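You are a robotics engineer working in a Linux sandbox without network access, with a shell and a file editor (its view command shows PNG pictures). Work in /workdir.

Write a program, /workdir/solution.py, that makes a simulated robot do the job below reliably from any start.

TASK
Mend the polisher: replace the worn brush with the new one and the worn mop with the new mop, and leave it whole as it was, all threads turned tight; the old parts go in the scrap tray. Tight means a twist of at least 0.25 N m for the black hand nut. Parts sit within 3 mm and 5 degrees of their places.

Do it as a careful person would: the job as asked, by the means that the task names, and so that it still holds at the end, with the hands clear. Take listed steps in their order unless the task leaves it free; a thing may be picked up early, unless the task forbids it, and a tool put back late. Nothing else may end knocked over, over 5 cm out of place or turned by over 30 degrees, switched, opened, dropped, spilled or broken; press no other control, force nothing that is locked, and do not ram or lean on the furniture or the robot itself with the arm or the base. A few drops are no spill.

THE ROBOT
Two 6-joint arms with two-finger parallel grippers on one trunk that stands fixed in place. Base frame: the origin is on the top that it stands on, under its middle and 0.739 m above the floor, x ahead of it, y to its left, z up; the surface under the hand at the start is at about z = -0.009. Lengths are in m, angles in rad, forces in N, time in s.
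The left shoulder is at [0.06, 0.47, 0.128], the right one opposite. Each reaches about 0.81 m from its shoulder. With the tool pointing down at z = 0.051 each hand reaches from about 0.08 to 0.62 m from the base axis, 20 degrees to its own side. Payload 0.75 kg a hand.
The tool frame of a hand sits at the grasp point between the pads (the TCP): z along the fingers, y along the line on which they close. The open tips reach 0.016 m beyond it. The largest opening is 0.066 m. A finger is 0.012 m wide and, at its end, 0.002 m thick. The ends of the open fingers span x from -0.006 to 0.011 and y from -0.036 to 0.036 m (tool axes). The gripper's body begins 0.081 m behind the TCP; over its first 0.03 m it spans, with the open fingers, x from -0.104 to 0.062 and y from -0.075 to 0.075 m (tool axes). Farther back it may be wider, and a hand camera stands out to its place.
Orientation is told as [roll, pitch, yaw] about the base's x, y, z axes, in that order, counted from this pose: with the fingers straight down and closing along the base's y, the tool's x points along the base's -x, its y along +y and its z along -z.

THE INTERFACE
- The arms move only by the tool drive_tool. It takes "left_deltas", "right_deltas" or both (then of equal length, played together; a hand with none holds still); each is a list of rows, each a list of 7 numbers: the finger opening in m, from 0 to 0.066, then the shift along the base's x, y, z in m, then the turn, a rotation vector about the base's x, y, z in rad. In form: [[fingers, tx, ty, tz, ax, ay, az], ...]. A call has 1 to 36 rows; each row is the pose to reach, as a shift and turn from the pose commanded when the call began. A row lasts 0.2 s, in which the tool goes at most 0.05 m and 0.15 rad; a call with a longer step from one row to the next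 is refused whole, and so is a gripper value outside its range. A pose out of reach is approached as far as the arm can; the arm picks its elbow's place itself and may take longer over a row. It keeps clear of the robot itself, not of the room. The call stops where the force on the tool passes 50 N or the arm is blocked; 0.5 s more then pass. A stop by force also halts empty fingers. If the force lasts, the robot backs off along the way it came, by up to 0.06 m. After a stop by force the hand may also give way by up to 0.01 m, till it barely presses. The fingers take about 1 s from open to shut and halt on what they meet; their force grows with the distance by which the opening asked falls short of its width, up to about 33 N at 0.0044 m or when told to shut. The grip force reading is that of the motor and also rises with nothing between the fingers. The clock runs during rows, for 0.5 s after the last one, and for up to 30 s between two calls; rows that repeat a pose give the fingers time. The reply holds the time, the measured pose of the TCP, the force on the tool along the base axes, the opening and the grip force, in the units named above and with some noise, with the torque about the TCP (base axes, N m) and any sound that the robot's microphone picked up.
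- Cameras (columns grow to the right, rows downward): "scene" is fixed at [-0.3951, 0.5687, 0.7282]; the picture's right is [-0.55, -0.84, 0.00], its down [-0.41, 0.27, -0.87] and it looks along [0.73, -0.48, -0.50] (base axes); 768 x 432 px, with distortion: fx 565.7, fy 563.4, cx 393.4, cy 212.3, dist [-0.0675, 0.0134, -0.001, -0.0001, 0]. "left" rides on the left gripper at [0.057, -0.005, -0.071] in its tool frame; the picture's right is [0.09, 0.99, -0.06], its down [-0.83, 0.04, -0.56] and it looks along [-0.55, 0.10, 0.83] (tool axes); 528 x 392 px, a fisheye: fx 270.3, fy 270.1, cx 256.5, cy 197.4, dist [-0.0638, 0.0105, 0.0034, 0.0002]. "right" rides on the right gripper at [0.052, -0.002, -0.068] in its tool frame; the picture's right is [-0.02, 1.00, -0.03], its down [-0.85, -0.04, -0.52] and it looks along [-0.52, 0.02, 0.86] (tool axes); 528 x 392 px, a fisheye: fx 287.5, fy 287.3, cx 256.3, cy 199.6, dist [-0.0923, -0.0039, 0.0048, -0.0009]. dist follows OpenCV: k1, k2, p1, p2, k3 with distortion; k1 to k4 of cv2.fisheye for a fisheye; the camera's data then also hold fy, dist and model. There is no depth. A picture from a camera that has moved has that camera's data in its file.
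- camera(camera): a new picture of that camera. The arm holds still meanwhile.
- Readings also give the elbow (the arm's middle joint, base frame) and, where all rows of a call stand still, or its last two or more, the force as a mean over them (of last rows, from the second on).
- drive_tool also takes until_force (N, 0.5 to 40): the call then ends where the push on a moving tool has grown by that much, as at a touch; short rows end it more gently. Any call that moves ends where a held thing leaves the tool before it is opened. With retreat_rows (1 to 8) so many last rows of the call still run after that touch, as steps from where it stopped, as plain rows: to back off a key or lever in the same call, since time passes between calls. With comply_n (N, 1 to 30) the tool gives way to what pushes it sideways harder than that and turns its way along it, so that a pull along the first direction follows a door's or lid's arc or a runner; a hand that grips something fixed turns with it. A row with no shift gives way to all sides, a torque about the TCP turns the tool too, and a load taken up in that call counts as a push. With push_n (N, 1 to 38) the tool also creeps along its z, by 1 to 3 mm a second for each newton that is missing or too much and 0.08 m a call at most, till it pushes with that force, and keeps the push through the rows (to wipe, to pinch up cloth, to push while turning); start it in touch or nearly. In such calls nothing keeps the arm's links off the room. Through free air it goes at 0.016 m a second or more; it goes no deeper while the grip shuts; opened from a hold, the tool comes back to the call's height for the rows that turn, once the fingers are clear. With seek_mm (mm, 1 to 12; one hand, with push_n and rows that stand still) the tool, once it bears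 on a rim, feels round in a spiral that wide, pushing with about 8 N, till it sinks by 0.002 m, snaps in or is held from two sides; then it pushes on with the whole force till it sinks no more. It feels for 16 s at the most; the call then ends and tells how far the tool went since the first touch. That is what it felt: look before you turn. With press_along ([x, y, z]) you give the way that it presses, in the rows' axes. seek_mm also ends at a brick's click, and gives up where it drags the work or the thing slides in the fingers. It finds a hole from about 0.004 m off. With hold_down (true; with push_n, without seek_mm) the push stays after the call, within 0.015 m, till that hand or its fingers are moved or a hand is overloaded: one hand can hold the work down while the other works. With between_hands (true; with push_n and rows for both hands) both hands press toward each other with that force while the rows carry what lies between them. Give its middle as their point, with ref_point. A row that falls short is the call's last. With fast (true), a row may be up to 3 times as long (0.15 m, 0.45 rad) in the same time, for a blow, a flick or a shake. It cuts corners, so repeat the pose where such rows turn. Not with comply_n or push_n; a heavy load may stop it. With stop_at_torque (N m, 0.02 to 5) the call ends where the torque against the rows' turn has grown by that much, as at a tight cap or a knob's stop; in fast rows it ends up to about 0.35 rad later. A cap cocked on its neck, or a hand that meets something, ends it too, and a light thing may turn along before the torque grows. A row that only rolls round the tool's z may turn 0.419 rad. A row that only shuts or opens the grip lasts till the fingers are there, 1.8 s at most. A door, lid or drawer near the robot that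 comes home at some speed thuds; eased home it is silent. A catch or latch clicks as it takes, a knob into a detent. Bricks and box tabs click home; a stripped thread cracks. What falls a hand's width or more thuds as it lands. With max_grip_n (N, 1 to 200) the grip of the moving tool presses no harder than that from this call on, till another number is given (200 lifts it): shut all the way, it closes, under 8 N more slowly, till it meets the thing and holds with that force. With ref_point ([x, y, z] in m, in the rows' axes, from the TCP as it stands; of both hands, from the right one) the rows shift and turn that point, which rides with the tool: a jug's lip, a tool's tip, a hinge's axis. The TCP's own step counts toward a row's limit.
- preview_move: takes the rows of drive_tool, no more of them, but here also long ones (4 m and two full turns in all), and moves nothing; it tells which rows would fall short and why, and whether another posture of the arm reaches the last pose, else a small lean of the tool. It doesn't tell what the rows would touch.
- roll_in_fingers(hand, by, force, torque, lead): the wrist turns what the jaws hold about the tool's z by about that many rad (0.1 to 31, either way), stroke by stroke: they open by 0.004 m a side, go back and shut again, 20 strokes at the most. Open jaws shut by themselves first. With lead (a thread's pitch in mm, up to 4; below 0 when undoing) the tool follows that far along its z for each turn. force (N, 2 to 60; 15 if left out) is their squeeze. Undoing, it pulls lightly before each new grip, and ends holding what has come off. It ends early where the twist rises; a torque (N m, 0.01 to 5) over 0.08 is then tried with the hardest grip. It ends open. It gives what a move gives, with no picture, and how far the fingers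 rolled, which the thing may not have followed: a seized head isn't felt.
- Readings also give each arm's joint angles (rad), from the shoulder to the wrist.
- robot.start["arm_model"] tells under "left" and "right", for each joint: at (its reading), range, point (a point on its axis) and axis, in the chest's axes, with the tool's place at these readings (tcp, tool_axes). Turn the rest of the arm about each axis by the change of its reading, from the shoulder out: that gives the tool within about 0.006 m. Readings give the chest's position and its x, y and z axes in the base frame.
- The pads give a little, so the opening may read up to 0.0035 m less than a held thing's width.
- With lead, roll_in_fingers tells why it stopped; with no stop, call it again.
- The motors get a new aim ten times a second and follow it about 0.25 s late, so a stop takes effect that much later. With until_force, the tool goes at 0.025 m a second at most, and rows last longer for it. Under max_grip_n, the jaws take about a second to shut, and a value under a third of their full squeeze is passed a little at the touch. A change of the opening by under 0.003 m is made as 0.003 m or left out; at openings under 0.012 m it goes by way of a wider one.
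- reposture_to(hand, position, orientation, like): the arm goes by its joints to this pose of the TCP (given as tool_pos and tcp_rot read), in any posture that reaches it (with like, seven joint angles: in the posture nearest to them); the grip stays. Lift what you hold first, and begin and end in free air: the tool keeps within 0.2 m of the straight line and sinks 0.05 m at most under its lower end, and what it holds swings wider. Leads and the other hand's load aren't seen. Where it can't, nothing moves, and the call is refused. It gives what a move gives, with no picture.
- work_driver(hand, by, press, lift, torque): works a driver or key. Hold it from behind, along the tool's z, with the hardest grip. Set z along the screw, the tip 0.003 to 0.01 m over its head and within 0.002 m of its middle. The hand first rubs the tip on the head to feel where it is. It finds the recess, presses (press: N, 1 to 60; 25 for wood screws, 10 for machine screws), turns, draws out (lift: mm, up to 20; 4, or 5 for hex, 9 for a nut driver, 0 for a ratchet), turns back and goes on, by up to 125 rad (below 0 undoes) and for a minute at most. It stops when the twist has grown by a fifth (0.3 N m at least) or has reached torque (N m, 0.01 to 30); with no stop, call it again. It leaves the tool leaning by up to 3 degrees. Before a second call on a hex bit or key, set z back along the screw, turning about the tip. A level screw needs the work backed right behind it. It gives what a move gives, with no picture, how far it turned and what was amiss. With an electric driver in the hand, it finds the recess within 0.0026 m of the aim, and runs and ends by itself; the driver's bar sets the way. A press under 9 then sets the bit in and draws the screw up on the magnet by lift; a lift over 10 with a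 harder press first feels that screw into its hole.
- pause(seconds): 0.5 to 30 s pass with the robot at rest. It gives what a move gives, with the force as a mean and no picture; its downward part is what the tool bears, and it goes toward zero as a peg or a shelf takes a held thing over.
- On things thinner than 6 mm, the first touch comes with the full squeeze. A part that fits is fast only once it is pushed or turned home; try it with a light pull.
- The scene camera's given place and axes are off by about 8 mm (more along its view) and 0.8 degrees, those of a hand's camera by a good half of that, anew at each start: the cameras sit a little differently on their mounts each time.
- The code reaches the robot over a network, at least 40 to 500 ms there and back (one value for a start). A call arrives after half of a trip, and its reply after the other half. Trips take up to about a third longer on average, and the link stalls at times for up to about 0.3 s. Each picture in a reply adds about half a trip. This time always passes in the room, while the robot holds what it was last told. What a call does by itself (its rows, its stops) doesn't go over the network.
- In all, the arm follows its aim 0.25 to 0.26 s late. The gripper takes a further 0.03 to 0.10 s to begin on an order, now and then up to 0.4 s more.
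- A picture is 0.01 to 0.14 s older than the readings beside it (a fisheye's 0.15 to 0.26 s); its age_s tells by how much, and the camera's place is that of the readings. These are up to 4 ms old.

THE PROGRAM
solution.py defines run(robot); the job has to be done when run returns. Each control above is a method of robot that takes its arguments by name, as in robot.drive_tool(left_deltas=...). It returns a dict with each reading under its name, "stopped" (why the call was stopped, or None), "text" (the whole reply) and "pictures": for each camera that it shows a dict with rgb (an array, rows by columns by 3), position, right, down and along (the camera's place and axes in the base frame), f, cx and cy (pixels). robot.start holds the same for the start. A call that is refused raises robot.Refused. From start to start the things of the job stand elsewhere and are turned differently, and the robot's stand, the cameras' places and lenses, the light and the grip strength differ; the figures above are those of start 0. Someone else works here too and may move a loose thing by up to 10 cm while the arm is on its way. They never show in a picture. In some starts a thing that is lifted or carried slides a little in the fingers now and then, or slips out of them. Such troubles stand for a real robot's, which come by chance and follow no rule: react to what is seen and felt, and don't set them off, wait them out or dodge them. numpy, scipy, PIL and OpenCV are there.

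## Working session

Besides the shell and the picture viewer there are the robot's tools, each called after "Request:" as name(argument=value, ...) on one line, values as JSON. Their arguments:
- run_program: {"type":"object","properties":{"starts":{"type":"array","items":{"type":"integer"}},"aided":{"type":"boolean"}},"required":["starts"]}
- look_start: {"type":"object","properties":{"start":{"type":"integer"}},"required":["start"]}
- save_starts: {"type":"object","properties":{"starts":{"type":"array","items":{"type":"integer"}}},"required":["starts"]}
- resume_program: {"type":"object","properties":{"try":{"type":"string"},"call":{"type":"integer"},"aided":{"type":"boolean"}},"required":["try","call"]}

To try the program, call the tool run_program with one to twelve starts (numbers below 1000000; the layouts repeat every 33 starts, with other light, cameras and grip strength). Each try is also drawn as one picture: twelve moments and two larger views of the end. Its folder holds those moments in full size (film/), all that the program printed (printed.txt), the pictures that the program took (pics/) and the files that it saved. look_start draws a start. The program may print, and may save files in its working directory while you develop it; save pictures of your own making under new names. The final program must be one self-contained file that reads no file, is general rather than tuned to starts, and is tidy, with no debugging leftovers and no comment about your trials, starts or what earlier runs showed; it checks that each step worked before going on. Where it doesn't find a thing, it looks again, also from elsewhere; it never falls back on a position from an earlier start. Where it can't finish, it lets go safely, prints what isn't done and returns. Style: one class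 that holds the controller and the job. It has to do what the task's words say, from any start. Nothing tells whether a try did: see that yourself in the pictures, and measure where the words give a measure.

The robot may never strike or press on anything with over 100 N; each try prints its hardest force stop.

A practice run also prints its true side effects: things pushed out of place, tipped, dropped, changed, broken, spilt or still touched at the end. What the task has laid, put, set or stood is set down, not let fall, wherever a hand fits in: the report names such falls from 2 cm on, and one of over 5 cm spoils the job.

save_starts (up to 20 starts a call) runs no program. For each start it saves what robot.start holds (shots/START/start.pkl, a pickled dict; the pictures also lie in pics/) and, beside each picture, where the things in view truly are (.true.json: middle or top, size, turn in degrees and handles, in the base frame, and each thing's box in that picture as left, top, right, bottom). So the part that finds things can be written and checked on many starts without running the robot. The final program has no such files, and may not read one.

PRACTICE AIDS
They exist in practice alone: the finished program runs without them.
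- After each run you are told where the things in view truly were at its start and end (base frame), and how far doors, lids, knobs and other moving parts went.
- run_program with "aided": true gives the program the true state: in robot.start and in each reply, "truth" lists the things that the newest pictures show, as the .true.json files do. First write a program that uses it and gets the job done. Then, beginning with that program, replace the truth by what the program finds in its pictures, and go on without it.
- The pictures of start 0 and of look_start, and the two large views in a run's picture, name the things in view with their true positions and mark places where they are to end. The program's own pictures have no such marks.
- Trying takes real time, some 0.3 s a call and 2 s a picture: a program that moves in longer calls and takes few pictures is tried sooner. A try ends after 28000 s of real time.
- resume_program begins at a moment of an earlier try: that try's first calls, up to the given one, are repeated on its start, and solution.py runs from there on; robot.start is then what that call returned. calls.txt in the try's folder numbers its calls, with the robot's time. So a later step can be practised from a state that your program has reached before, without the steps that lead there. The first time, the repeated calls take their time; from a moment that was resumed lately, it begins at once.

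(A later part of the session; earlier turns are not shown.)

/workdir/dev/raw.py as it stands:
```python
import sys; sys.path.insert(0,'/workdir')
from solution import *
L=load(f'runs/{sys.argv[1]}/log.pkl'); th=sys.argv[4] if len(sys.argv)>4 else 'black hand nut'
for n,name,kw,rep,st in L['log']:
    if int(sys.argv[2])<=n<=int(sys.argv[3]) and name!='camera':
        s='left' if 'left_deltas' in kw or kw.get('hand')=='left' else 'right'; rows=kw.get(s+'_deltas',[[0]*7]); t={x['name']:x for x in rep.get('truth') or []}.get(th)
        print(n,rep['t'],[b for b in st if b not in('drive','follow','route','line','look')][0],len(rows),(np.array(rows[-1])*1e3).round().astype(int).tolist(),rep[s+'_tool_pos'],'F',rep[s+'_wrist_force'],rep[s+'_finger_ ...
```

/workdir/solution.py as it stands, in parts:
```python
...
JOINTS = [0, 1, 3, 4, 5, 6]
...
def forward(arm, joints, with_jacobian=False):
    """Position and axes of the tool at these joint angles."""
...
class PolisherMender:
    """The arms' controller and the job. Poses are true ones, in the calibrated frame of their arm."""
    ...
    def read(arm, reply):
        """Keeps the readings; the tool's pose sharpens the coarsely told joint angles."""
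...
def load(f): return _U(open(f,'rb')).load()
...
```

```bash
cd /workdir && python3 dev/raw.py 031_start33 405 440 'new brush' | cut -c1-260; awk '$1>=395 && $1<=445' runs/031_start33/notes.txt | cut -c1-220
```

```text
405 570.6 roll 5 [66, 0, 0, 0, -113, 535, 1395] [0.1566, 0.0569, 0.1857] F [-1.2, 5.8, -1.3] 0.0659 0.1 ([0.338, 0.01, 0.136], 0) []
407 572.1 roll 3 [66, 0, 0, 0, 56, -267, -697] [0.1563, 0.0563, 0.1857] F [0.1, 0.4, 1.5] 0.0659 0.0 ([0.338, 0.01, 0.136], 0) []
408 575.2 travel 12 [66, 121, 248, 67, 252, 168, 701] [0.2765, 0.301, 0.2504] F [-0.4, -0.5, -4.8] 0.0659 0.1 ([0.338, 0.01, 0.136], 0) []
409 576.7 roll 4 [66, 0, 0, 0, 43, -41, -772] [0.277, 0.3025, 0.2508] F [2.1, -1.7, -1.1] 0.0659 0.1 ([0.338, 0.01, 0.136], 0) []
411 578.6 roll 5 [66, 0, 0, 0, -84, 80, 1497] [0.2775, 0.3033, 0.2515] F [3.6, -1.6, -1.8] 0.0659 0.1 ([0.338, 0.01, 0.136], 0) []
413 580.0 roll 3 [66, 0, 0, 0, 42, -40, -749] [0.277, 0.3031, 0.252] F [2.5, -2.3, -2.3] 0.0659 0.1 ([0.338, 0.01, 0.136], 0) []
414 588.7 travel 10 [66, -56, 106, -172, 134, 241, 322] [0.2201, 0.4089, 0.088] F [0.1, -0.8, 5.1] 0.0659 0.1 ([0.338, 0.01, 0.136], 0) []
415 589.9 roll 3 [66, 0, 0, 0, -144, 46, -756] [0.2212, 0.4092, 0.0865] F [1.5, -0.2, 4.0] 0.0659 0.0 ([0.338, 0.01, 0.136], 0) []
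417 591.8 roll 5 [66, 0, 0, 0, 280, -89, 1472] [0.2202, 0.4102, 0.0856] F [-1.3, 1.0, 1.1] 0.0659 0.0 ([0.338, 0.01, 0.136], 0) []
419 593.3 roll 3 [66, 0, 0, 0, -140, 45, -736] [0.2201, 0.4098, 0.0857] F [2.0, -0.1, 1.5] 0.0659 0.0 ([0.338, 0.01, 0.136], 0) []
420 595.1 travel 5 [46, 5, 1, -27, -133, -15, 23] [0.2257, 0.4107, 0.0594] F [0.8, -0.5, 4.2] 0.0461 0.0 ([0.338, 0.01, 0.136], 0) []
421 596.4 reach_down 3 [46, 0, -1, -12, 0, 1, -6] [0.225, 0.4096, 0.0465] F [1.4, 0.6, 3.9] 0.0461 0.1 ([0.338, 0.01, 0.136], 0) []
422 597.9 shift 4 [46, 0, 1, -15, 2, -3, 5] [0.2254, 0.4096, 0.032] F [-0.4, 0.5, 4.6] 0.0461 0.0 ([0.338, 0.01, 0.136], 0) []
423 598.9 shift 2 [46, 0, 0, -4, 0, 0, -4] [0.225, 0.4098, 0.0303] F [-0.9, 0.5, 11.4] 0.0461 0.1 ([0.338, 0.01, 0.136], 0) []
424 600.0 shift 2 [46, 0, 0, -1, 0, 0, 0] [0.2251, 0.4097, 0.03] F [-3.5, 3.0, 23.0] 0.0461 0.0 ([0.338, 0.01, 0.136], 0) []
425 601.0 set_fingers 1 [0, 0, 0, 0, 0, 0, 0] [0.2246, 0.4099, 0.0304] F [3.3, -0.2, 2.8] 0.0307 33.0 ([0.338, 0.01, 0.136], 0) ['stops so far: 1, the hardest at 50 N', 'stopped in row 1 (left hand): the force on the tool passed i']
426 601.8 bear 1 [0, 4, -1, 3, -4, -17, 0] [0.2252, 0.4102, 0.0311] F [-0.2, -0.9, -0.1] 0.0307 32.9 ([0.338, 0.01, 0.136], 0) ['stops so far: 1, the hardest at 50 N']
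427 602.9 set_fingers 1 [45, 0, 0, 0, 0, 0, 0] [0.2268, 0.4101, 0.0321] F [2.1, -0.5, -4.4] 0.0448 0.0 ([0.338, 0.01, 0.136], 0) ['stops so far: 1, the hardest at 50 N']
428 603.7 command_pose 1 [0, 0, 0, 0, 0, 0, 0] [0.2268, 0.4104, 0.032] F [-1.4, 0.8, 1.0] 0.0448 0.0 ([0.338, 0.01, 0.136], 0) ['stops so far: 1, the hardest at 50 N']
429 605.2 let_go 4 [45, 1, 0, 37, -3, -8, -2] [0.2253, 0.4102, 0.0659] F [0.4, -0.2, -5.1] 0.0448 0.0 ([0.338, 0.01, 0.136], 0) ['stops so far: 1, the hardest at 50 N']
430 608.0 travel 11 [45, 80, -40, 233, 53, -193, 5] [0.3103, 0.3712, 0.2985] F [-5.0, 2.0, -6.7] 0.0448 0.1 ([0.338, 0.01, 0.136], 0) ['stops so far: 1, the hardest at 50 N']
431 608.9 bear 1 [66, 0, 0, 8, 11, -28, 0] [0.2968, -0.3813, 0.3083] F [1.1, -0.5, -4.7] 0.0659 0.1 ([0.338, 0.01, 0.136], 0) ['stops so far: 1, the hardest at 50 N']
432 609.8 set_fingers 1 [66, 0, 0, 0, 0, 0, 0] [0.2968, -0.3812, 0.3085] F [1.1, -0.7, -4.6] 0.0659 0.0 ([0.338, 0.01, 0.136], 0) ['stops so far: 1, the hardest at 50 N']
433 610.6 command_pose 1 [0, 0, 0, 0, 0, 0, 0] [0.2969, -0.3812, 0.3085] F [2.1, 0.2, 3.2] 0.0659 0.0 ([0.338, 0.01, 0.136], 0) ['stops so far: 1, the hardest at 50 N']
434 611.7 let_go 2 [66, 2, 1, 11, -2, 6, -1] [0.2982, -0.3806, 0.3177] F [-6.2, -2.4, -8.0] 0.0659 0.1 ([0.338, 0.01, 0.136], 0) ['stops so far: 1, the hardest at 50 N']
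435 612.9 travel 3 [66, -4, -3, -15, 5, 4, 1] [0.2966, -0.3826, 0.3042] F [6.0, 2.5, 6.7] 0.0659 0.2 ([0.338, 0.01, 0.136], 0) ['stops so far: 1, the hardest at 50 N']
436 616.6 travel 15 [66, 45, 390, -44, 178, -214, 675] [0.3396, 0.0072, 0.2556] F [-9.8, -16.8, -9.5] 0.0659 0.2 ([0.338, 0.01, 0.136], 0) ['stops so far: 1, the hardest at 50 N']
437 618.1 roll 3 [66, 0, 0, 0, -118, -165, 728] [0.3395, 0.0071, 0.2564] F [-6.7, -10.2, -5.3] 0.0659 0.1 ([0.338, 0.01, 0.136], 0) ['stops so far: 1, the hardest at 50 N']
439 619.9 roll 5 [66, 0, 0, 0, 234, 329, -1449] [0.3398, 0.0084, 0.2522] F [6.4, 10.5, 6.9] 0.0659 0.0 ([0.338, 0.01, 0.136], 0) ['stops so far: 1, the hardest at 50 N']
400 560.0 stack [0.3382 0.0125 0.209  1.0225] [(1, 0.35, 0.0), (2, 0.6, 0.0)] rise nan
400 560.0 CHECKPOINT mount ['new brush'] 06:34:17
407 572.1 spot [ 0.116   0.078  -0.0076] 0.017930990215269144 False
413 580.0 lying new mop [ 0.2114  0.4142  0.0259 -0.1354 -0.0132] 0.87 [0.7142] ([0.221, 0.411, 0.01], [-0.009, 0.03], -98.0, 9)
419 593.3 lying new mop [ 0.2104  0.4149  0.0267 -0.1467 -0.0148] 0.85 [0.7617] ([0.221, 0.411, 0.01], [-0.009, 0.03], -98.0, 9)
419 593.3 twin worn mop [ 0.2101  0.4149  0.0276 -0.145  -0.0217] 0.65 [0.7462] ([0.418, -0.286, 0.02], [0.004, 0.035], -117.0, 0)
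424 600.0 grasp p [0.2149 0.4132 0.0313] e [-0.6 -0.3  0.5] [-0.  -0.2  0. ] F [-3.5  3.  23. ] T [-0.1   0.49 -0.05] gap 0.0461 [0.221, 0.411, 0.01] [-0.009, 0.03] -98.0 10
425 601.0 STOP stopped in row 1 (left hand): the force on the tool passed its limit at 50 N (the readings are from after the stop); the commanded pose is now the measured one ['drive', 'set_fingers', 'grasp', 'lift', 'ha
425 601.0 TROUBLE stopped in row 1 (left hand): the force on the tool passed its limit at 50 N (the readings are from after the stop); the commanded pose is now the measured one
425 601.0 CHECKPOINT trouble 06:35:04
441 621.4 stack [0.3383 0.0127 0.2086 1.0225] [(2, 0.62, 0.0), (3, 0.36, 0.0)] rise nan
```

```bash
cd /workdir && python3 dev/raw.py 031_start34 500 512 | cut -c1-260;  python3 dev/raw.py 031_start34 596 618 | cut -c1-300; python3 dev/raw.py 031_start50 905 916 | cut -c1-300
```

```text
500 743.5 roll 5 [66, 0, 0, 0, -7, 22, -1505] [0.1147, -0.182, 0.0824] F [0.2, 2.5, 2.3] 0.0655 0.0 ([0.118, -0.185, 0.006], 0) []
502 745.2 roll 3 [66, 0, 0, 0, 4, -11, 755] [0.1144, -0.1819, 0.0824] F [0.2, 2.0, 2.7] 0.0655 0.0 ([0.118, -0.185, 0.006], 0) []
503 747.3 travel 6 [48, 2, 2, -36, 131, -31, 16] [0.1164, -0.1796, 0.0478] F [-0.8, 1.2, 4.7] 0.0475 0.1 ([0.146, -0.112, 0.006], 0) []
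504 748.8 reach_down 4 [48, -1, 0, -12, 0, 0, -1] [0.1162, -0.179, 0.0362] F [0.8, 2.4, 4.4] 0.0475 0.1 ([0.146, -0.112, 0.006], 0) []
505 750.5 shift 5 [48, 0, 1, -15, 1, 0, 0] [0.1162, -0.1779, 0.0214] F [1.5, 1.5, 4.7] 0.0475 0.1 ([0.146, -0.112, 0.006], 0) []
506 751.7 centre 2 [48, 0, -2, 0, -10, 2, 0] [0.1159, -0.1793, 0.0202] F [0.2, 1.8, 1.9] 0.0475 0.0 ([0.146, -0.112, 0.006], 0) []
507 752.9 shift 2 [48, 0, 1, -3, 7, -1, 0] [0.1152, -0.1785, 0.0176] F [0.1, 1.5, 5.4] 0.0475 0.1 ([0.146, -0.112, 0.006], 0) []
508 754.4 set_fingers 1 [0, 0, 0, 0, 0, 0, 0] [0.1158, -0.1792, 0.0168] F [0.5, 4.3, 2.6] 0.0 24.0 ([0.146, -0.112, 0.006], 0) []
509 755.4 bear 1 [43, -2, 1, 2, -6, -10, -1] [0.2922, 0.3769, 0.3007] F [1.8, 1.2, -2.5] 0.0427 0.0 ([0.146, -0.112, 0.006], 0) []
510 756.5 set_fingers 1 [57, 0, 0, 0, 0, 0, 0] [0.2919, 0.3765, 0.3008] F [2.2, -0.7, -3.8] 0.0565 0.0 ([0.146, -0.112, 0.006], 0) []
511 757.7 let_go 2 [57, 1, -2, 8, 0, 13, 1] [0.2914, 0.3771, 0.3105] F [-5.7, 1.6, -7.3] 0.0565 0.1 ([0.146, -0.112, 0.006], 0) []
512 759.0 travel 3 [57, -2, 0, -10, -3, -9, 1] [0.2915, 0.3764, 0.3011] F [7.7, -2.5, 7.9] 0.0565 0.0 ([0.146, -0.112, 0.006], 0) []
596 882.4 bear 1 [0, 4, -4, 8, 10, -13, -6] [0.3771, -0.0363, 0.2097] F [9.3, 13.0, 11.9] 0.0319 9.6 ([0.375, -0.036, 0.201], 0) []
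597 884.6 set_fingers 1 [56, 0, 0, 0, 0, 0, 0] [0.3771, -0.0364, 0.2097] F [-3.0, -3.1, -1.3] 0.056 0.0 ([0.375, -0.036, 0.201], 0) []
598 886.4 roll 5 [56, 0, 0, 0, -64, -82, 1194] [0.3775, -0.035, 0.207] F [0.0, 0.3, -1.4] 0.056 0.0 ([0.375, -0.036, 0.201], 0) []
600 887.9 shift 2 [56, 1, 1, 0, -4, 3, 0] [0.3774, -0.035, 0.2126] F [-12.6, -17.6, -8.6] 0.056 0.0 ([0.375, -0.036, 0.201], 0) []
601 889.0 centre 2 [56, -3, 0, 0, -7, 5, 4] [0.3761, -0.0354, 0.2122] F [-9.7, -14.8, -7.0] 0.056 0.1 ([0.375, -0.036, 0.201], 0) []
602 890.1 centre 2 [56, -1, 0, 0, -2, 2, 2] [0.3747, -0.0347, 0.2127] F [-2.9, -4.2, -0.9] 0.056 0.0 ([0.375, -0.036, 0.201], 0) []
603 892.7 roll 9 [56, 0, 0, 0, -123, -159, 2893] [0.3746, -0.0342, 0.2132] F [-6.2, -9.0, -4.7] 0.056 0.1 ([0.375, -0.036, 0.201], 0) []
604 895.2 set_fingers 1 [0, 0, 0, 0, 0, 0, 0] [0.3759, -0.0342, 0.2106] F [-7.3, -12.5, -0.2] 0.0333 9.8 ([0.375, -0.036, 0.201], 0) []
605 896.1 bear 1 [0, 3, 1, -2, 4, -6, -6] [0.3759, -0.0342, 0.2106] F [-13.5, -20.1, -2.6] 0.0333 9.6 ([0.375, -0.036, 0.201], 0) []
606 899.5 roll 16 [0, 0, 0, 0, -23, -28, 483] [0.3804, -0.0418, 0.2127] F [-10.1, -14.5, -6.8] 0.0202 9.2 ([0.376, -0.025, 0.204], 3) ['stopped in row 6 (right hand): the held thing left the tool;']
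607 900.5 bear 1 [57, 0, 0, 6, -8, -22, 0] [0.2918, 0.3763, 0.3031] F [1.3, -0.3, -4.5] 0.0565 0.1 ([0.376, -0.027, 0.204], 3) []
608 901.6 set_fingers 1 [66, 0, 0, 0, 0, 0, 0] [0.2917, 0.3763, 0.3032] F [0.2, 0.1, -3.1] 0.0655 0.1 ([0.376, -0.027, 0.204], 3) []
609 903.1 command_pose 1 [0, 0, 0, 0, 0, 0, 0] [0.2917, 0.3764, 0.3033] F [3.2, -1.4, 4.0] 0.0655 0.1 ([0.376, -0.027, 0.204], 3) []
610 904.2 let_go 2 [66, 1, -1, 11, 1, 2, -1] [0.2916, 0.3765, 0.313] F [-5.2, 2.0, -7.5] 0.0655 0.0 ([0.376, -0.027, 0.204], 3) []
611 905.5 travel 3 [66, -2, 1, -13, 5, -2, 3] [0.2925, 0.3761, 0.3005] F [6.9, -2.7, 6.9] 0.0655 0.0 ([0.376, -0.027, 0.204], 3) []
612 907.1 bear 1 [0, 0, 0, 21, 42, -31, 0] [0.3934, -0.0487, 0.223] F [-4.4, -6.1, -3.7] 0.0077 0.0 ([0.376, -0.035, 0.201], 0) ['stopped in row 1 (right hand): the held thing left the tool;']
613 908.0 bear 1 [66, 0, 0, 6, -8, -21, 0] [0.2926, 0.376, 0.3014] F [1.6, -0.4, -6.5] 0.0655 0.0 ([0.376, -0.035, 0.201], 0) []
614 909.0 set_fingers 1 [66, 0, 0, 0, 0, 0, 0] [0.293, 0.3759, 0.3022] F [0.3, -0.1, -5.4] 0.0655 0.0 ([0.376, -0.035, 0.201], 0) []
615 909.9 command_pose 1 [0, 0, 0, 0, 0, 0, 0] [0.293, 0.3759, 0.3023] F [3.2, -1.1, 2.5] 0.0655 0.1 ([0.376, -0.035, 0.201], 0) []
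616 911.1 let_go 2 [66, 2, -1, 11, 1, 1, -1] [0.293, 0.376, 0.3114] F [-6.0, 2.9, -7.9] 0.0655 0.0 ([0.376, -0.035, 0.201], 0) []
617 912.4 travel 3 [66, -4, 1, -12, 1, 2, -3] [0.2927, 0.3756, 0.3006] F [6.9, -1.6, 6.4] 0.0655 0.1 ([0.376, -0.035, 0.201], 0) []
618 913.6 bear 1 [0, 0, 0, 21, 41, -32, 0] [0.3915, -0.0455, 0.2394] F [10.1, 14.3, 5.9] 0.0 0.1 ([0.376, -0.035, 0.201], 0) []
905 1171.3 centre 2 [56, -3, -1, -1, -11, 6, 3] [0.3416, 0.0167, 0.2254] F [14.0, 21.9, 9.7] 0.0558 0.1 ([0.34, 0.019, 0.217], 0) []
906 1172.3 centre 2 [56, -1, 0, 0, -4, 2, 2] [0.3406, 0.0152, 0.2269] F [-2.4, -5.2, -6.4] 0.0558 0.2 ([0.34, 0.019, 0.217], 0) []
907 1173.3 centre 2 [56, -1, 0, 0, 0, 0, 1] [0.339, 0.0157, 0.2291] F [-5.3, -10.0, -8.3] 0.0558 0.1 ([0.34, 0.019, 0.217], 0) []
908 1174.3 centre 2 [56, 2, 0, 0, 6, -3, -4] [0.34, 0.0175, 0.229] F [10.6, 18.2, 7.8] 0.0558 0.1 ([0.34, 0.019, 0.217], 0) []
909 1175.3 centre 2 [56, 0, -2, 0, -6, 4, -1] [0.3409, 0.0165, 0.2255] F [11.9, 23.1, 8.2] 0.0558 0.0 ([0.34, 0.019, 0.217], 0) []
910 1177.7 roll 9 [56, 0, 0, 0, -296, -599, 2822] [0.3409, 0.0143, 0.2364] F [5.5, 9.6, 7.1] 0.0558 0.0 ([0.34, 0.019, 0.217], 0) []
911 1180.1 set_fingers 1 [0, 0, 0, 0, 0, 0, 0] [0.3392, 0.0153, 0.2351] F [8.1, 14.7, 13.4] 0.036 9.5 ([0.34, 0.019, 0.217], 0) []
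912 1180.9 bear 1 [0, 2, 3, 1, 9, -3, 6] [0.3393, 0.0154, 0.2352] F [-7.0, -10.6, 0.4] 0.036 10.0 ([0.34, 0.019, 0.217], 0) []
913 1183.5 roll 16 [0, 0, 0, 0, -49, -101, 456] [0.3661, -0.0006, 0.2344] F [-3.9, -5.5, -4.3] 0.0165 0.0 ([0.34, 0.019, 0.217], 0) ['stopped in row 7 (right hand): the held thing left the tool;']
914 1184.3 bear 1 [44, -1, 0, 7, -9, -24, 0] [0.2921, 0.3752, 0.3059] F [0.9, -0.5, -6.2] 0.0442 0.0 ([0.34, 0.019, 0.217], 0) []
915 1185.8 set_fingers 1 [58, 0, 0, 0, 0, 0, 0] [0.2921, 0.3752, 0.306] F [1.5, -0.5, 1.0] 0.0583 0.1 ([0.34, 0.019, 0.217], 0) []
916 1186.5 command_pose 1 [0, 0, 0, 0, 0, 0, 0] [0.2921, 0.3752, 0.306] F [-0.3, -0.1, -3.0] 0.0583 0.1 ([0.34, 0.019, 0.217], 0) []
```

```bash
cd /workdir && cat dev/zj.py; python3 dev/zj.py 031 027 026 2>&1 | cut -c1-200; cat > dev/q.py <<'E'
import sys; sys.path.insert(0,'/workdir')
from solution import *
L=load(f'runs/{sys.argv[1]}/log.pkl')
for n,name,kw,rep,st in L['log']:
    if int(sys.argv[2])<=n<=int(sys.argv[3]) and name!='camera' and 'left_deltas' not in kw:
        T={x['name']:x for x in rep.get('truth') or []}; t=T.get('black hand nut'); p=T.get('shoe polisher')
        print(n,[b for b in st if b not in('drive','follow','route','line','look')][0][:6],len(kw.get('right_deltas',[])),rep['right_tool_pos'],np.array(rep['right_joint angles'])[JOINTS],rep['right_finger_gap'],t and (t['centre'],t['tilt']),p and (p['centre'][:2],p['yaw']))
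E
python3 dev/q.py 031_start50 895 914; python3 dev/q.py 031_start34 590 607
```

```text
import sys,glob; sys.path.insert(0,'/workdir')
from solution import *
out=[]
for run in sorted(sum((glob.glob(f'runs/{g}_*') for g in sys.argv[1:]),[])):
    L=load(run+'/log.pkl'); a=L['state']['right']; prev=None; D=[]; Q=[]; H={'unscrew_nut':[],'run_nut_down':[]}; LE=[]; V={v['n']:v for v in L['views']}; sp=None; P=[]
    for n,name,kw,rep,st in L['log']:
        if n in V: sp=V[n]['spindle']
        if 'right_tool_pos' not in rep: continue
        T={x['name']:x for x in rep.get('truth') or []}
        if 'black disc brush' in T: P.append(T['black disc brush']['centre'])
        q=np.array(rep['right_joint angles'])[JOINTS]; z=rep['right_tool_pos'][2]
        if 'face_nut' in st and 'centre' in st: D.append(z-prev)
        k=[k for k in H if k in st]
        if 'stroke' in st and 'roll' in st and rep['right_finger_gap']<.04 and k and 'black hand nut' in T:
            p,R=forward(a,q+a.offsets); s=sp[6]; Q.append(q[2]); LE.append(np.arccos(-R[2,2]))
            dz=sp[2]-(T['black disc brush']['foot_top_z'][1]+.0905*s) if 'black disc brush' in T else 0
            H[k[0]].append(p[2]-(T['black hand nut']['foot_top_z'][1]+dz-.0065*s)-.0075)
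        prev=z
    out.append((np.mean(LE),run[5:],np.min(Q),np.mean(Q),1e3*np.std(D),[np.percentile(np.array(h or [0])*1e3,[0,50,100]).round().astype(int).tolist() for h in H.values()],1e3*np.linalg.norm(np.subtract(P[-1],P[0]))))
for o in sorted(out): print('%.2f %s elbow %.2f %.2f jit %.1f height err %s moved %.0f'%o)
0.01 026_start28 elbow 0.85 0.92 jit 0.7 height err [[-4, 0, 2], [-2, 0, 4]] moved 1
0.01 026_start31 elbow 0.78 0.85 jit 0.5 height err [[-3, 0, 3], [-7, -3, 0]] moved 0
0.01 031_start46 elbow 0.45 0.55 jit 2.0 height err [[-5, -2, 5], [-11, -2, 4]] moved 2
0.01 027_start24 elbow 0.45 0.51 jit 2.1 height err [[-8, -3, 2], [-3, 1, 7]] moved 1
0.02 031_start59 elbow 0.68 0.89 jit 0.8 height err [[-4, 0, 2], [-2, 1, 3]] moved 1
0.02 027_start5 elbow 0.40 0.51 jit 2.3 height err [[-7, -3, -2], [-6, -3, 4]] moved 1
0.02 031_start36 elbow 0.86 1.05 jit 0.7 height err [[-6, -2, 0], [-3, 0, 4]] moved 0
0.02 026_start16 elbow 0.48 0.63 jit 1.3 height err [[-10, -1, 2], [-3, 0, 5]] moved 1
0.03 026_start27 elbow 0.46 0.58 jit 2.9 height err [[-8, -3, 5], [-3, 0, 2]] moved 0
0.03 031_start63 elbow 0.42 0.49 jit 2.9 height err [[-10, 0, 6], [0, 0, 0]] moved 2
0.03 027_start26 elbow 0.50 0.88 jit 1.0 height err [[-6, -2, -1], [-4, 0, 4]] moved 0
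0.03 027_start16 elbow 0.45 0.61 jit 1.3 height err [[-4, 0, 5], [-5, -1, 6]] moved 0
0.03 031_start35 elbow 0.92 1.08 jit 0.8 height err [[-2, 2, 3], [-4, 0, 4]] moved 1
0.03 027_start21 elbow 0.47 0.55 jit 2.6 height err [[-6, -2, 7], [-6, 0, 2]] moved 1
0.04 031_start34 elbow 0.46 0.53 jit 2.2 height err [[-8, -3, 0], [-7, -3, 3]] moved 1
0.04 027_start25 elbow 0.50 0.67 jit 0.9 height err [[-5, 0, 2], [-1, 2, 6]] moved 1
0.04 027_start11 elbow 0.48 0.79 jit 0.7 height err [[-5, 0, 3], [-2, 1, 3]] moved 1
0.04 031_start47 elbow 0.67 1.02 jit 1.0 height err [[-7, -2, 4], [-3, 0, 1]] moved 1
0.05 026_start19 elbow 0.46 0.56 jit 2.3 height err [[-7, -2, -1], [-9, -4, 1]] moved 0
0.06 027_start30 elbow 0.41 0.59 jit 1.7 height err [[-10, -2, 1], [-4, 0, 4]] moved 1
0.06 031_start40 elbow 0.45 0.57 jit 2.5 height err [[-8, 1, 3], [-5, 0, 7]] moved 1
0.07 026_start18 elbow 0.43 0.60 jit 0.8 height err [[-8, -1, 3], [-5, 0, 5]] moved 1
0.09 026_start20 elbow 0.50 0.63 jit 1.9 height err [[-3, 0, 5], [-7, -1, 5]] moved 1
0.10 027_start32 elbow 0.46 0.52 jit 1.9 height err [[-9, -3, 3], [-7, -5, -1]] moved 1
0.12 026_start15 elbow 0.45 0.52 jit 2.9 height err [[-10, -4, 0], [-12, -4, 1]] moved 1
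0.13 027_start23 elbow 0.43 0.52 jit 3.3 height err [[-13, -7, 2], [-9, -2, 7]] moved 9
0.14 027_start29 elbow 0.37 0.50 jit 2.2 height err [[-7, 3, 8], [-3, -1, 3]] moved 1
0.14 031_start62 elbow 0.45 0.52 jit 2.7 height err [[-9, -4, 10], [-12, -7, -2]] moved 21
0.15 031_start56 elbow 0.43 0.51 jit 2.9 height err [[-12, -1, 10], [-13, -6, 7]] moved 10
0.16 031_start33 elbow 0.43 0.52 jit 2.1 height err [[-11, -2, 3], [-17, -3, 9]] moved 1
0.23 031_start50 elbow 0.38 0.52 jit 3.1 height err [[-10, -5, 2], [-10, -2, 7]] moved 3
895 centre 2 [0.3408, 0.0171, 0.2256] [ 1.044  0.707  0.513  0.012  1.719 -0.002] 0.0563 ([0.34, 0.019, 0.219], 0) ([0.34, 0.019], -66.0)
896 roll 9 [0.3395, 0.0163, 0.2304] [ 1.044  0.707  0.496  0.016  1.733 -2.897] 0.0563 ([0.34, 0.019, 0.219], 0) ([0.34, 0.019], -66.0)
897 set_fi 1 [0.339, 0.0154, 0.2324] [ 1.044  0.707  0.485  0.016  1.742 -2.901] 0.0362 ([0.34, 0.019, 0.219], 0) ([0.34, 0.019], -66.0)
898 bear 1 [0.3391, 0.0155, 0.2325] [ 1.044  0.712  0.478  0.016  1.747 -2.901] 0.0362 ([0.34, 0.019, 0.219], 0) ([0.34, 0.019], -66.0)
899 roll 16 [0.3401, 0.0159, 0.2326] [1.042 0.716 0.471 0.016 1.747 2.902] 0.0348 ([0.34, 0.019, 0.217], 0) ([0.34, 0.019], -66.0)
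900 bear 1 [0.3401, 0.0159, 0.2326] [1.042 0.719 0.463 0.016 1.754 2.902] 0.0348 ([0.34, 0.019, 0.217], 0) ([0.34, 0.019], -66.0)
901 set_fi 1 [0.3397, 0.0161, 0.2326] [1.042 0.719 0.463 0.017 1.754 2.902] 0.0558 ([0.34, 0.019, 0.217], 0) ([0.34, 0.019], -66.0)
902 roll 9 [0.3426, 0.018, 0.2308] [1.04  0.728 0.454 0.017 1.747 0.002] 0.0558 ([0.34, 0.019, 0.217], 0) ([0.34, 0.019], -66.0)
904 shift 2 [0.3426, 0.018, 0.2307] [1.04  0.728 0.454 0.017 1.747 0.   ] 0.0558 ([0.34, 0.019, 0.217], 0) ([0.34, 0.019], -66.0)
905 centre 2 [0.3416, 0.0167, 0.2254] [1.04  0.714 0.496 0.017 1.73  0.   ] 0.0558 ([0.34, 0.019, 0.217], 0) ([0.34, 0.019], -66.0)
906 centre 2 [0.3406, 0.0152, 0.2269] [1.04  0.716 0.489 0.017 1.742 0.   ] 0.0558 ([0.34, 0.019, 0.217], 0) ([0.34, 0.019], -66.0)
907 centre 2 [0.339, 0.0157, 0.2291] [1.044 0.716 0.482 0.017 1.747 0.002] 0.0558 ([0.34, 0.019, 0.217], 0) ([0.34, 0.019], -66.0)
908 centre 2 [0.34, 0.0175, 0.229] [1.044 0.716 0.483 0.017 1.737 0.002] 0.0558 ([0.34, 0.019, 0.217], 0) ([0.34, 0.019], -66.0)
909 centre 2 [0.3409, 0.0165, 0.2255] [1.042 0.714 0.496 0.017 1.733 0.   ] 0.0558 ([0.34, 0.019, 0.217], 0) ([0.34, 0.019], -66.0)
910 roll 9 [0.3409, 0.0143, 0.2364] [ 1.04   0.716  0.456  0.016  1.759 -2.901] 0.0558 ([0.34, 0.019, 0.217], 0) ([0.34, 0.019], -66.0)
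911 set_fi 1 [0.3392, 0.0153, 0.2351] [ 1.042  0.712  0.466  0.019  1.754 -2.901] 0.036 ([0.34, 0.019, 0.217], 0) ([0.34, 0.019], -66.0)
912 bear 1 [0.3393, 0.0154, 0.2352] [ 1.042  0.723  0.449  0.019  1.766 -2.901] 0.036 ([0.34, 0.019, 0.217], 0) ([0.34, 0.019], -66.0)
913 roll 16 [0.3661, -0.0006, 0.2344] [ 0.991  0.717  0.461  0.002  1.756 -0.564] 0.0165 ([0.34, 0.019, 0.217], 0) ([0.34, 0.019], -66.0)
590 centre 2 [0.3754, -0.0364, 0.2129] [ 0.941  0.691  0.571  0.003  1.813 -0.002] 0.056 ([0.375, -0.036, 0.202], 0) ([0.375, -0.036], -91.0)
591 centre 2 [0.3747, -0.0363, 0.2129] [ 0.942  0.691  0.571  0.003  1.815 -0.002] 0.056 ([0.375, -0.036, 0.202], 0) ([0.375, -0.036], -91.0)
592 roll 5 [0.374, -0.0357, 0.2134] [ 0.944  0.698  0.557  0.003  1.826 -1.199] 0.056 ([0.375, -0.036, 0.202], 0) ([0.375, -0.036], -91.0)
593 set_fi 1 [0.3727, -0.0335, 0.2117] [ 0.949  0.707  0.546  0.002  1.829 -1.199] 0.032 ([0.375, -0.036, 0.202], 0) ([0.375, -0.036], -91.0)
594 bear 1 [0.3727, -0.0334, 0.2117] [ 0.949  0.709  0.545  0.002  1.829 -1.199] 0.032 ([0.375, -0.036, 0.202], 0) ([0.375, -0.036], -91.0)
595 roll 13 [0.377, -0.0364, 0.2097] [ 0.941  0.709  0.548 -0.002  1.827  1.197] 0.0319 ([0.375, -0.036, 0.201], 0) ([0.375, -0.036], -91.0)
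596 bear 1 [0.3771, -0.0363, 0.2097] [ 0.941  0.709  0.55  -0.003  1.827  1.197] 0.0319 ([0.375, -0.036, 0.201], 0) ([0.375, -0.036], -91.0)
597 set_fi 1 [0.3771, -0.0364, 0.2097] [ 0.941  0.709  0.55  -0.003  1.827  1.197] 0.056 ([0.375, -0.036, 0.201], 0) ([0.375, -0.036], -91.0)
598 roll 5 [0.3775, -0.035, 0.207] [ 0.941  0.709  0.56  -0.002  1.813  0.002] 0.056 ([0.375, -0.036, 0.201], 0) ([0.375, -0.036], -91.0)
600 shift 2 [0.3774, -0.035, 0.2126] [ 0.941  0.712  0.534 -0.002  1.829  0.002] 0.056 ([0.375, -0.036, 0.201], 0) ([0.375, -0.036], -91.0)
601 centre 2 [0.3761, -0.0354, 0.2122] [ 0.942  0.721  0.518 -0.002  1.848 -0.002] 0.056 ([0.375, -0.036, 0.201], 0) ([0.375, -0.036], -91.0)
602 centre 2 [0.3747, -0.0347, 0.2127] [ 0.946  0.723  0.513 -0.002  1.852 -0.002] 0.056 ([0.375, -0.036, 0.201], 0) ([0.375, -0.036], -91.0)
603 roll 9 [0.3746, -0.0342, 0.2132] [ 0.948  0.733  0.494 -0.003  1.864 -2.894] 0.056 ([0.375, -0.036, 0.201], 0) ([0.375, -0.036], -91.0)
604 set_fi 1 [0.3759, -0.0342, 0.2106] [ 0.946  0.733  0.501 -0.005  1.857 -2.899] 0.0333 ([0.375, -0.036, 0.201], 0) ([0.375, -0.036], -91.0)
605 bear 1 [0.3759, -0.0342, 0.2106] [ 0.944  0.733  0.501 -0.003  1.857 -2.899] 0.0333 ([0.375, -0.036, 0.201], 0) ([0.375, -0.036], -91.0)
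606 roll 16 [0.3804, -0.0418, 0.2127] [ 0.93   0.735  0.49  -0.009  1.88  -0.951] 0.0202 ([0.376, -0.025, 0.204], 3) ([0.376, -0.03], -91.0)
```

```bash
cd /workdir && awk '$1>=540 && $1<=800' runs/031_start34/notes.txt | grep -E "stroke|STOP" | cut -c1-230; python3 - <<'E'
import sys; sys.path.insert(0,'/workdir')
from solution import *
L=load('runs/031_start34/log.pkl')
for n,name,kw,rep,st in L['log']:
    if 595<=n<=618:
        T={x['name']:x for x in rep.get('truth') or []}; t=T.get('black hand nut')
        print(n,name,t and (t['foot_top_z'],t['yaw']),rep.get('right_ft_torque'))
print(L['state']['spindle'])
E
```

```text
575 849.5 stroke 2.40 twist 0.03 q6 1.20 rise 5.9 pol -91.0 p [ 0.3745 -0.0363  0.2088] F [ -9.7 -14.4   0.7] T [-0.24  0.01  0.02] gap 0.0319 [0.375, -0.036, 0.202] [0.193, 0.211] -160.0 0
584 864.3 stroke 2.40 twist 0.03 q6 1.20 rise 5.7 pol -91.0 p [ 0.3779 -0.0369  0.2046] F [ 4.7  3.6 11.1] T [-0.4   0.09  0.02] gap 0.0319 [0.375, -0.036, 0.202] [0.193, 0.211] 56.0 0
595 881.5 stroke 2.40 twist 0.09 q6 1.20 rise 5.2 pol -91.0 p [ 0.3779 -0.0367  0.2063] F [-12.4 -19.2   0.1] T [ 0.26 -0.14  0.09] gap 0.0319 [0.375, -0.036, 0.201] [0.192, 0.21] -88.0 0
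606 899.5 STOP stopped in row 6 (right hand): the held thing left the tool; the commanded pose is now the measured one ['drive', 'follow', 'follow', 'roll', 'stroke', 'run_nut_down']
612 907.1 STOP stopped in row 1 (right hand): the held thing left the tool; the commanded pose is now the measured one ['drive', 'bear', 'let_go', 'free_hands', 'attempt', 'mend']
643 954.9 stroke 5.80 twist 0.09 q6 2.89 rise 4.9 pol -91.0 p [ 0.3755 -0.035   0.2035] F [ 5.8  6.7 10.7] T [-0.23  0.17  0.09] gap 0.0319 [0.376, -0.035, 0.2] [0.191, 0.209] -41.0 0
655 976.3 stroke 5.80 twist 0.07 q6 2.89 rise 3.7 pol -91.0 p [ 0.3756 -0.0349  0.2038] F [3.4 4.7 4.4] T [-0.23  0.15  0.07] gap 0.0319 [0.376, -0.035, 0.199] [0.19, 0.208] -5.0 0
664 993.0 stroke 5.80 twist 0.01 q6 2.89 rise 2.4 pol -91.0 p [ 0.3761 -0.0339  0.2021] F [-11.9 -16.8  -2.2] T [ 0.24 -0.32  0.  ] gap 0.0319 [0.376, -0.035, 0.198] [0.189, 0.207] 31.0 0
676 1015.8 stroke 2.70 twist 0.00 q6 1.34 rise 1.1 pol -91.0 p [ 0.3761 -0.0353  0.1998] F [10.5 14.  14. ] T [-0.36  0.14  0.  ] gap 0.032 [0.376, -0.035, 0.197] [0.188, 0.206] -128.0 0
687 1038.1 stroke 2.70 twist 0.06 q6 1.34 rise 0.1 pol -91.0 p [ 0.3759 -0.035   0.1977] F [-11.8 -18.2  -2.3] T [ 0.28 -0.05  0.06] gap 0.0317 [0.376, -0.035, 0.196] [0.187, 0.205] 83.0 0
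698 1060.9 stroke 2.70 twist 0.18 q6 1.33 rise -0.2 pol -91.0 p [ 0.3763 -0.035   0.1957] F [-12.4 -17.7  -2.5] T [ 0.26 -0.1   0.18] gap 0.0317 [0.376, -0.035, 0.196] [0.187, 0.205] -59.0 0
595 drive_tool ([0.192, 0.21], -88.0) [0.26, -0.14, 0.09]
596 drive_tool ([0.192, 0.21], -88.0) [-0.19, 0.32, 0.05]
597 drive_tool ([0.192, 0.21], -88.0) [-0.07, -0.01, -0.06]
598 drive_tool ([0.192, 0.21], -88.0) [0.09, -0.18, -0.05]
599 camera ([0.192, 0.21], -88.0) None
600 drive_tool ([0.192, 0.21], -88.0) [0.14, -0.23, -0.03]
601 drive_tool ([0.192, 0.21], -88.0) [0.25, -0.21, -0.02]
602 drive_tool ([0.192, 0.21], -88.0) [0.0, -0.01, -0.03]
603 drive_tool ([0.192, 0.21], -88.0) [0.18, -0.02, 0.02]
604 drive_tool ([0.192, 0.21], -87.0) [0.12, -0.32, -0.01]
605 drive_tool ([0.192, 0.21], -87.0) [0.09, -0.2, -0.01]
606 drive_tool ([0.194, 0.214], -135.0) [0.27, -0.28, 0.08]
607 drive_tool ([0.194, 0.214], -135.0) [0.26, -0.22, 0.11]
608 drive_tool ([0.194, 0.214], -135.0) [0.29, -0.21, 0.07]
609 reposture_to ([0.194, 0.214], -135.0) [0.23, -0.28, 0.17]
610 drive_tool ([0.194, 0.214], -135.0) [0.23, -0.17, 0.12]
611 drive_tool ([0.194, 0.214], -135.0) [0.19, -0.13, 0.15]
612 drive_tool ([0.192, 0.21], -79.0) [0.2, -0.24, -0.05]
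613 drive_tool ([0.192, 0.21], -78.0) [-0.15, 0.26, 0.04]
614 drive_tool ([0.192, 0.21], -78.0) [-0.18, 0.27, 0.04]
615 reposture_to ([0.192, 0.21], -78.0) [-0.2, 0.21, 0.01]
616 drive_tool ([0.192, 0.21], -78.0) [-0.21, 0.21, -0.01]
617 drive_tool ([0.192, 0.21], -78.0) [-0.19, 0.24, 0.03]
618 drive_tool ([0.192, 0.21], -78.0) [-0.13, 0.22, 0.07]
[ 0.3763 -0.0347  0.1987  0.      0.      0.227   0.9545]
```

```bash
cd /workdir && cat > dev/sx.py <<'E'
import sys,glob; sys.path.insert(0,'/workdir')
from solution import *
allr=[]
for run in sorted(sum((glob.glob(f'runs/{g}*') for g in sys.argv[2:]),[])):
    L=load(run+'/log.pkl'); a=L['state']['right']; V={v['n']:v for v in L['views']}; sp=None; hist=[]; R_=[]
    nxt=sorted(V)
    for n,name,kw,rep,st in L['log']:
        if 'right_tool_pos' not in rep or 'stroke' not in st: continue
        m=[k for k in nxt if k>n]
        if not m: continue
        sp=V[m[0]]['spindle']
        q=np.array(rep['right_joint angles'])[JOINTS]; b=SimpleNamespace(**vars(a)); PolisherMender.read(b,rep); p,R=forward(a,b.joints+a.offsets)
        T={x['name']:x for x in rep.get('truth') or []}
        dz=sp[2]-(T['black disc brush']['foot_top_z'][1]+.0905*sp[6]) if 'black disc brush' in T else 0
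        if 'black hand nut' not in T: continue
        head=np.r_[sp[:2],T['black hand nut']['foot_top_z'][1]+dz-.0065*sp[6]]
        hist.append((n,'set_fingers' in st,'roll' in st,rep['right_finger_gap'],(head-p)@R*1e3,q[5],T['black hand nut']['yaw']))
        if hist[-1][2] and hist[-1][3]<.04:
            k=max(i for i,h in enumerate(hist) if h[1]); A,B,C=hist[k-1],hist[k],hist[-1]
            R_.append([n,C[5]-B[5],A[4][0],B[4][0],C[4][0],A[4][1],B[4][1],C[4][1],B[4][2],C[4][2],B[3]*1e3,C[3]*1e3])
    R_=np.array(R_); allr.append(R_)
    if sys.argv[1]=='v': print(run); print(R_.round(1))
    else: print(run[5:],len(R_),'mean',R_[:,2:10].mean(0).round(1),'sd',R_[:,2:10].std(0).round(1),'minx',R_[:,2:5].min(0).round(1))
E
python3 dev/sx.py s 031 027; python3 dev/sx.py v 031_start34
```

```text
027_start11 24 mean [-0.1 -0.1 -0.1  0.  -0.   0.1  7.8  7.5] sd [0.7 1.  1.  0.7 0.2 0.2 1.7 1.8] minx [-1.7 -2.  -2.3]
027_start16 24 mean [ 0.   0.4  0.7 -0.4 -0.   0.   8.6  7.4] sd [0.6 1.4 1.4 1.1 0.3 0.4 2.4 3. ] minx [-1.3 -2.4 -1.6]
027_start21 23 mean [-0.1 -0.1 -0.  -0.  -0.2  0.2  7.   6.3] sd [0.7 0.9 1.  0.9 0.5 0.3 3.  2.7] minx [-1.6 -1.9 -2.3]
027_start23 32 mean [-0.3 -0.  -0.3 -0.2  0.1  0.2  4.4  3.2] sd [0.8 0.9 1.5 0.7 0.9 1.8 4.5 4.5] minx [-1.8 -2.2 -6.3]
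027_start24 21 mean [-0.4 -0.3 -0.4 -0.  -0.1  0.1  7.3  6.9] sd [0.9 1.1 1.1 0.8 0.4 0.4 3.6 3.6] minx [-2.8 -2.9 -2.5]
027_start25 21 mean [ 0.1  0.2  0.1 -0.3  0.1  0.   8.9  8.6] sd [0.7 1.2 1.6 0.8 0.3 0.3 2.8 2.7] minx [-1.4 -1.6 -3.1]
027_start26 21 mean [-0.2 -0.2 -0.6 -0.1 -0.3  0.2  7.2  6.7] sd [0.8 0.9 1.3 0.8 0.4 0.3 2.3 2.5] minx [-2.1 -2.5 -3.5]
027_start29 29 mean [ 0.3  0.4  0.2 -0.  -0.1  0.2  9.8  8.4] sd [0.9 1.1 1.  0.8 0.3 0.4 2.6 3.3] minx [-1.4 -1.6 -2.3]
027_start30 21 mean [-0.2 -0.4 -0.3 -0.6 -0.   0.1  7.3  6.3] sd [0.7 1.1 1.2 0.9 0.3 0.2 4.2 3.6] minx [-2.  -3.1 -3. ]
027_start32 27 mean [-0.2 -0.2 -0.3 -0.  -0.1 -0.   6.   4.4] sd [0.6 0.6 0.9 0.6 0.4 0.4 2.8 2.9] minx [-1.5 -1.1 -2.5]
027_start5 25 mean [-0.1  0.1  0.2 -0.4 -0.2  0.   5.5  4.3] sd [0.8 1.2 1.6 1.1 0.3 0.4 2.2 2.1] minx [-1.9 -2.3 -2.5]
031_start33 25 mean [-0.   0.1  0.2  0.1  0.1 -0.1  8.   5.5] sd [0.7 0.9 0.9 0.6 0.4 0.4 4.8 5.8] minx [-1.5 -1.9 -0.9]
031_start34 19 mean [-0.2  0.1 -0.5 -0.  -0.   0.3  4.7  4.1] sd [0.6 1.1 2.1 0.8 0.3 0.9 2.2 2.5] minx [-1.4 -2.2 -8.1]
031_start35 21 mean [-0.2 -0.   0.2  0.1  0.1 -0.1  8.3  8.1] sd [0.6 0.7 0.7 0.8 0.2 0.2 2.  2. ] minx [-1.3 -1.1 -0.7]
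031_start36 22 mean [-0.1 -0.1  0.2 -0.1  0.   0.1  6.9  6.6] sd [0.8 0.8 0.7 0.7 0.4 0.5 1.6 2. ] minx [-1.5 -1.6 -1.4]
031_start40 21 mean [-0.   0.2  0.  -0.6  0.  -0.   8.   7.7] sd [0.8 0.9 1.  1.  0.3 0.2 3.2 3.3] minx [-2.3 -2.5 -1.9]
031_start46 23 mean [-0.3 -0.2  0.1 -0.1 -0.   0.1  6.1  5.8] sd [1.3 1.4 1.4 0.7 0.3 0.6 3.4 3.7] minx [-3.6 -3.8 -3. ]
031_start47 26 mean [-0.2 -0.2 -0.  -0.4 -0.2  0.3  6.8  6.3] sd [0.5 0.6 0.9 0.7 0.3 0.7 1.5 1.7] minx [-1.5 -1.6 -2. ]
031_start50 35 mean [-0.1  0.1 -0.  -0.3 -0.   0.6  6.3  5.2] sd [0.9 1.  3.  0.7 0.3 4.5 4.  4.4] minx [ -1.7  -1.7 -16.6]
031_start56 38 mean [-0.1  0.1  0.3 -0.2 -0.1 -0.1  6.4  4.6] sd [0.8 0.9 1.2 1.  0.8 0.7 4.7 5.6] minx [-1.7 -1.7 -1.3]
031_start59 19 mean [ 0.   0.2  0.3  0.1 -0.1  0.1  8.   7.7] sd [0.7 0.8 0.8 0.7 0.2 0.2 2.  1.6] minx [-1.1 -1.2 -1.1]
031_start62 34 mean [-0.3 -0.1 -0.1 -0.  -0.1  0.2  6.1  2.3] sd [1.  1.5 2.5 0.8 0.7 2.7 4.1 4.6] minx [ -3.1  -3.6 -11.9]
031_start63 10 mean [-0.1  0.3  0.3 -0.8 -0.2  0.1  6.6  6.2] sd [0.6 1.2 1.2 1.5 0.4 0.3 4.4 4.6] minx [-1. -1. -1.]
runs/031_start34
[[ 70.   -0.4   0.2   0.2   0.3  -0.3  -0.2  -0.4   5.9   5.5  32.6  32.6]
 [ 75.   -5.8  -0.9  -0.5  -1.    0.5   0.5   0.2   5.7   4.7  32.8  31.9]
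 [ 85.   -5.8  -1.4  -0.3  -0.9   0.2   0.2   0.1   8.1   7.2  32.6  31.9]
 [ 96.   -5.8  -1.3  -2.2  -1.7   0.    0.2  -0.1   5.1   4.1  32.2  31.9]
 [105.   -5.8  -0.1  -0.    0.4  -0.4   0.2  -0.2   2.    3.7  32.2  31.9]
 [111.   -2.4  -0.4  -0.3  -1.2   0.2   0.3  -0.3   1.    3.7  33.1  33.3]
 [117.   -2.4  -0.1   0.8   0.6   0.8   0.2   0.1  -0.5  -1.   31.7  31.7]
 [128.   -2.4  -0.7  -0.3   0.7  -1.2   0.2  -0.1   5.4   6.4  32.   31.9]
 [140.   -2.4   0.4   0.7   0.8  -0.7  -0.   -0.2   2.1   2.2  31.9  31.9]
 [575.    2.4   0.2  -1.3  -0.7  -2.2  -0.9   0.5   7.9   6.8  32.   31.9]
 [584.    2.4   0.9   2.5   2.3   0.5  -0.5   0.2   5.    2.5  32.   31.9]
 [595.    2.4   0.1   2.7   2.6  -0.5  -0.5   0.1   6.1   5.1  32.   31.9]
 [606.    1.9  -0.6  -1.4  -8.1   0.9  -0.    3.8   5.9  10.1  33.3  20.2]
 [643.    5.8   0.6   0.2  -0.    0.4  -0.2   0.6   5.8   3.4  32.8  31.9]
 [655.    5.8   0.    0.7  -0.6   0.5   0.4   0.6   6.6   4.7  32.8  31.9]
 [664.    5.8  -0.9  -0.7  -1.5   0.2   0.2   0.6   5.    3.9  32.4  31.9]
 [676.    2.7   0.    0.4  -0.2  -1.3  -0.1  -0.2   4.5   2.7  32.8  32. ]
 [687.    2.7  -0.4   0.1  -0.5   1.3  -0.1  -0.1   3.8   1.6  32.2  31.7]
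 [698.    2.7  -0.2  -0.1  -0.1   0.6  -0.1  -0.1   4.2  -0.4  32.9  31.7]]
```

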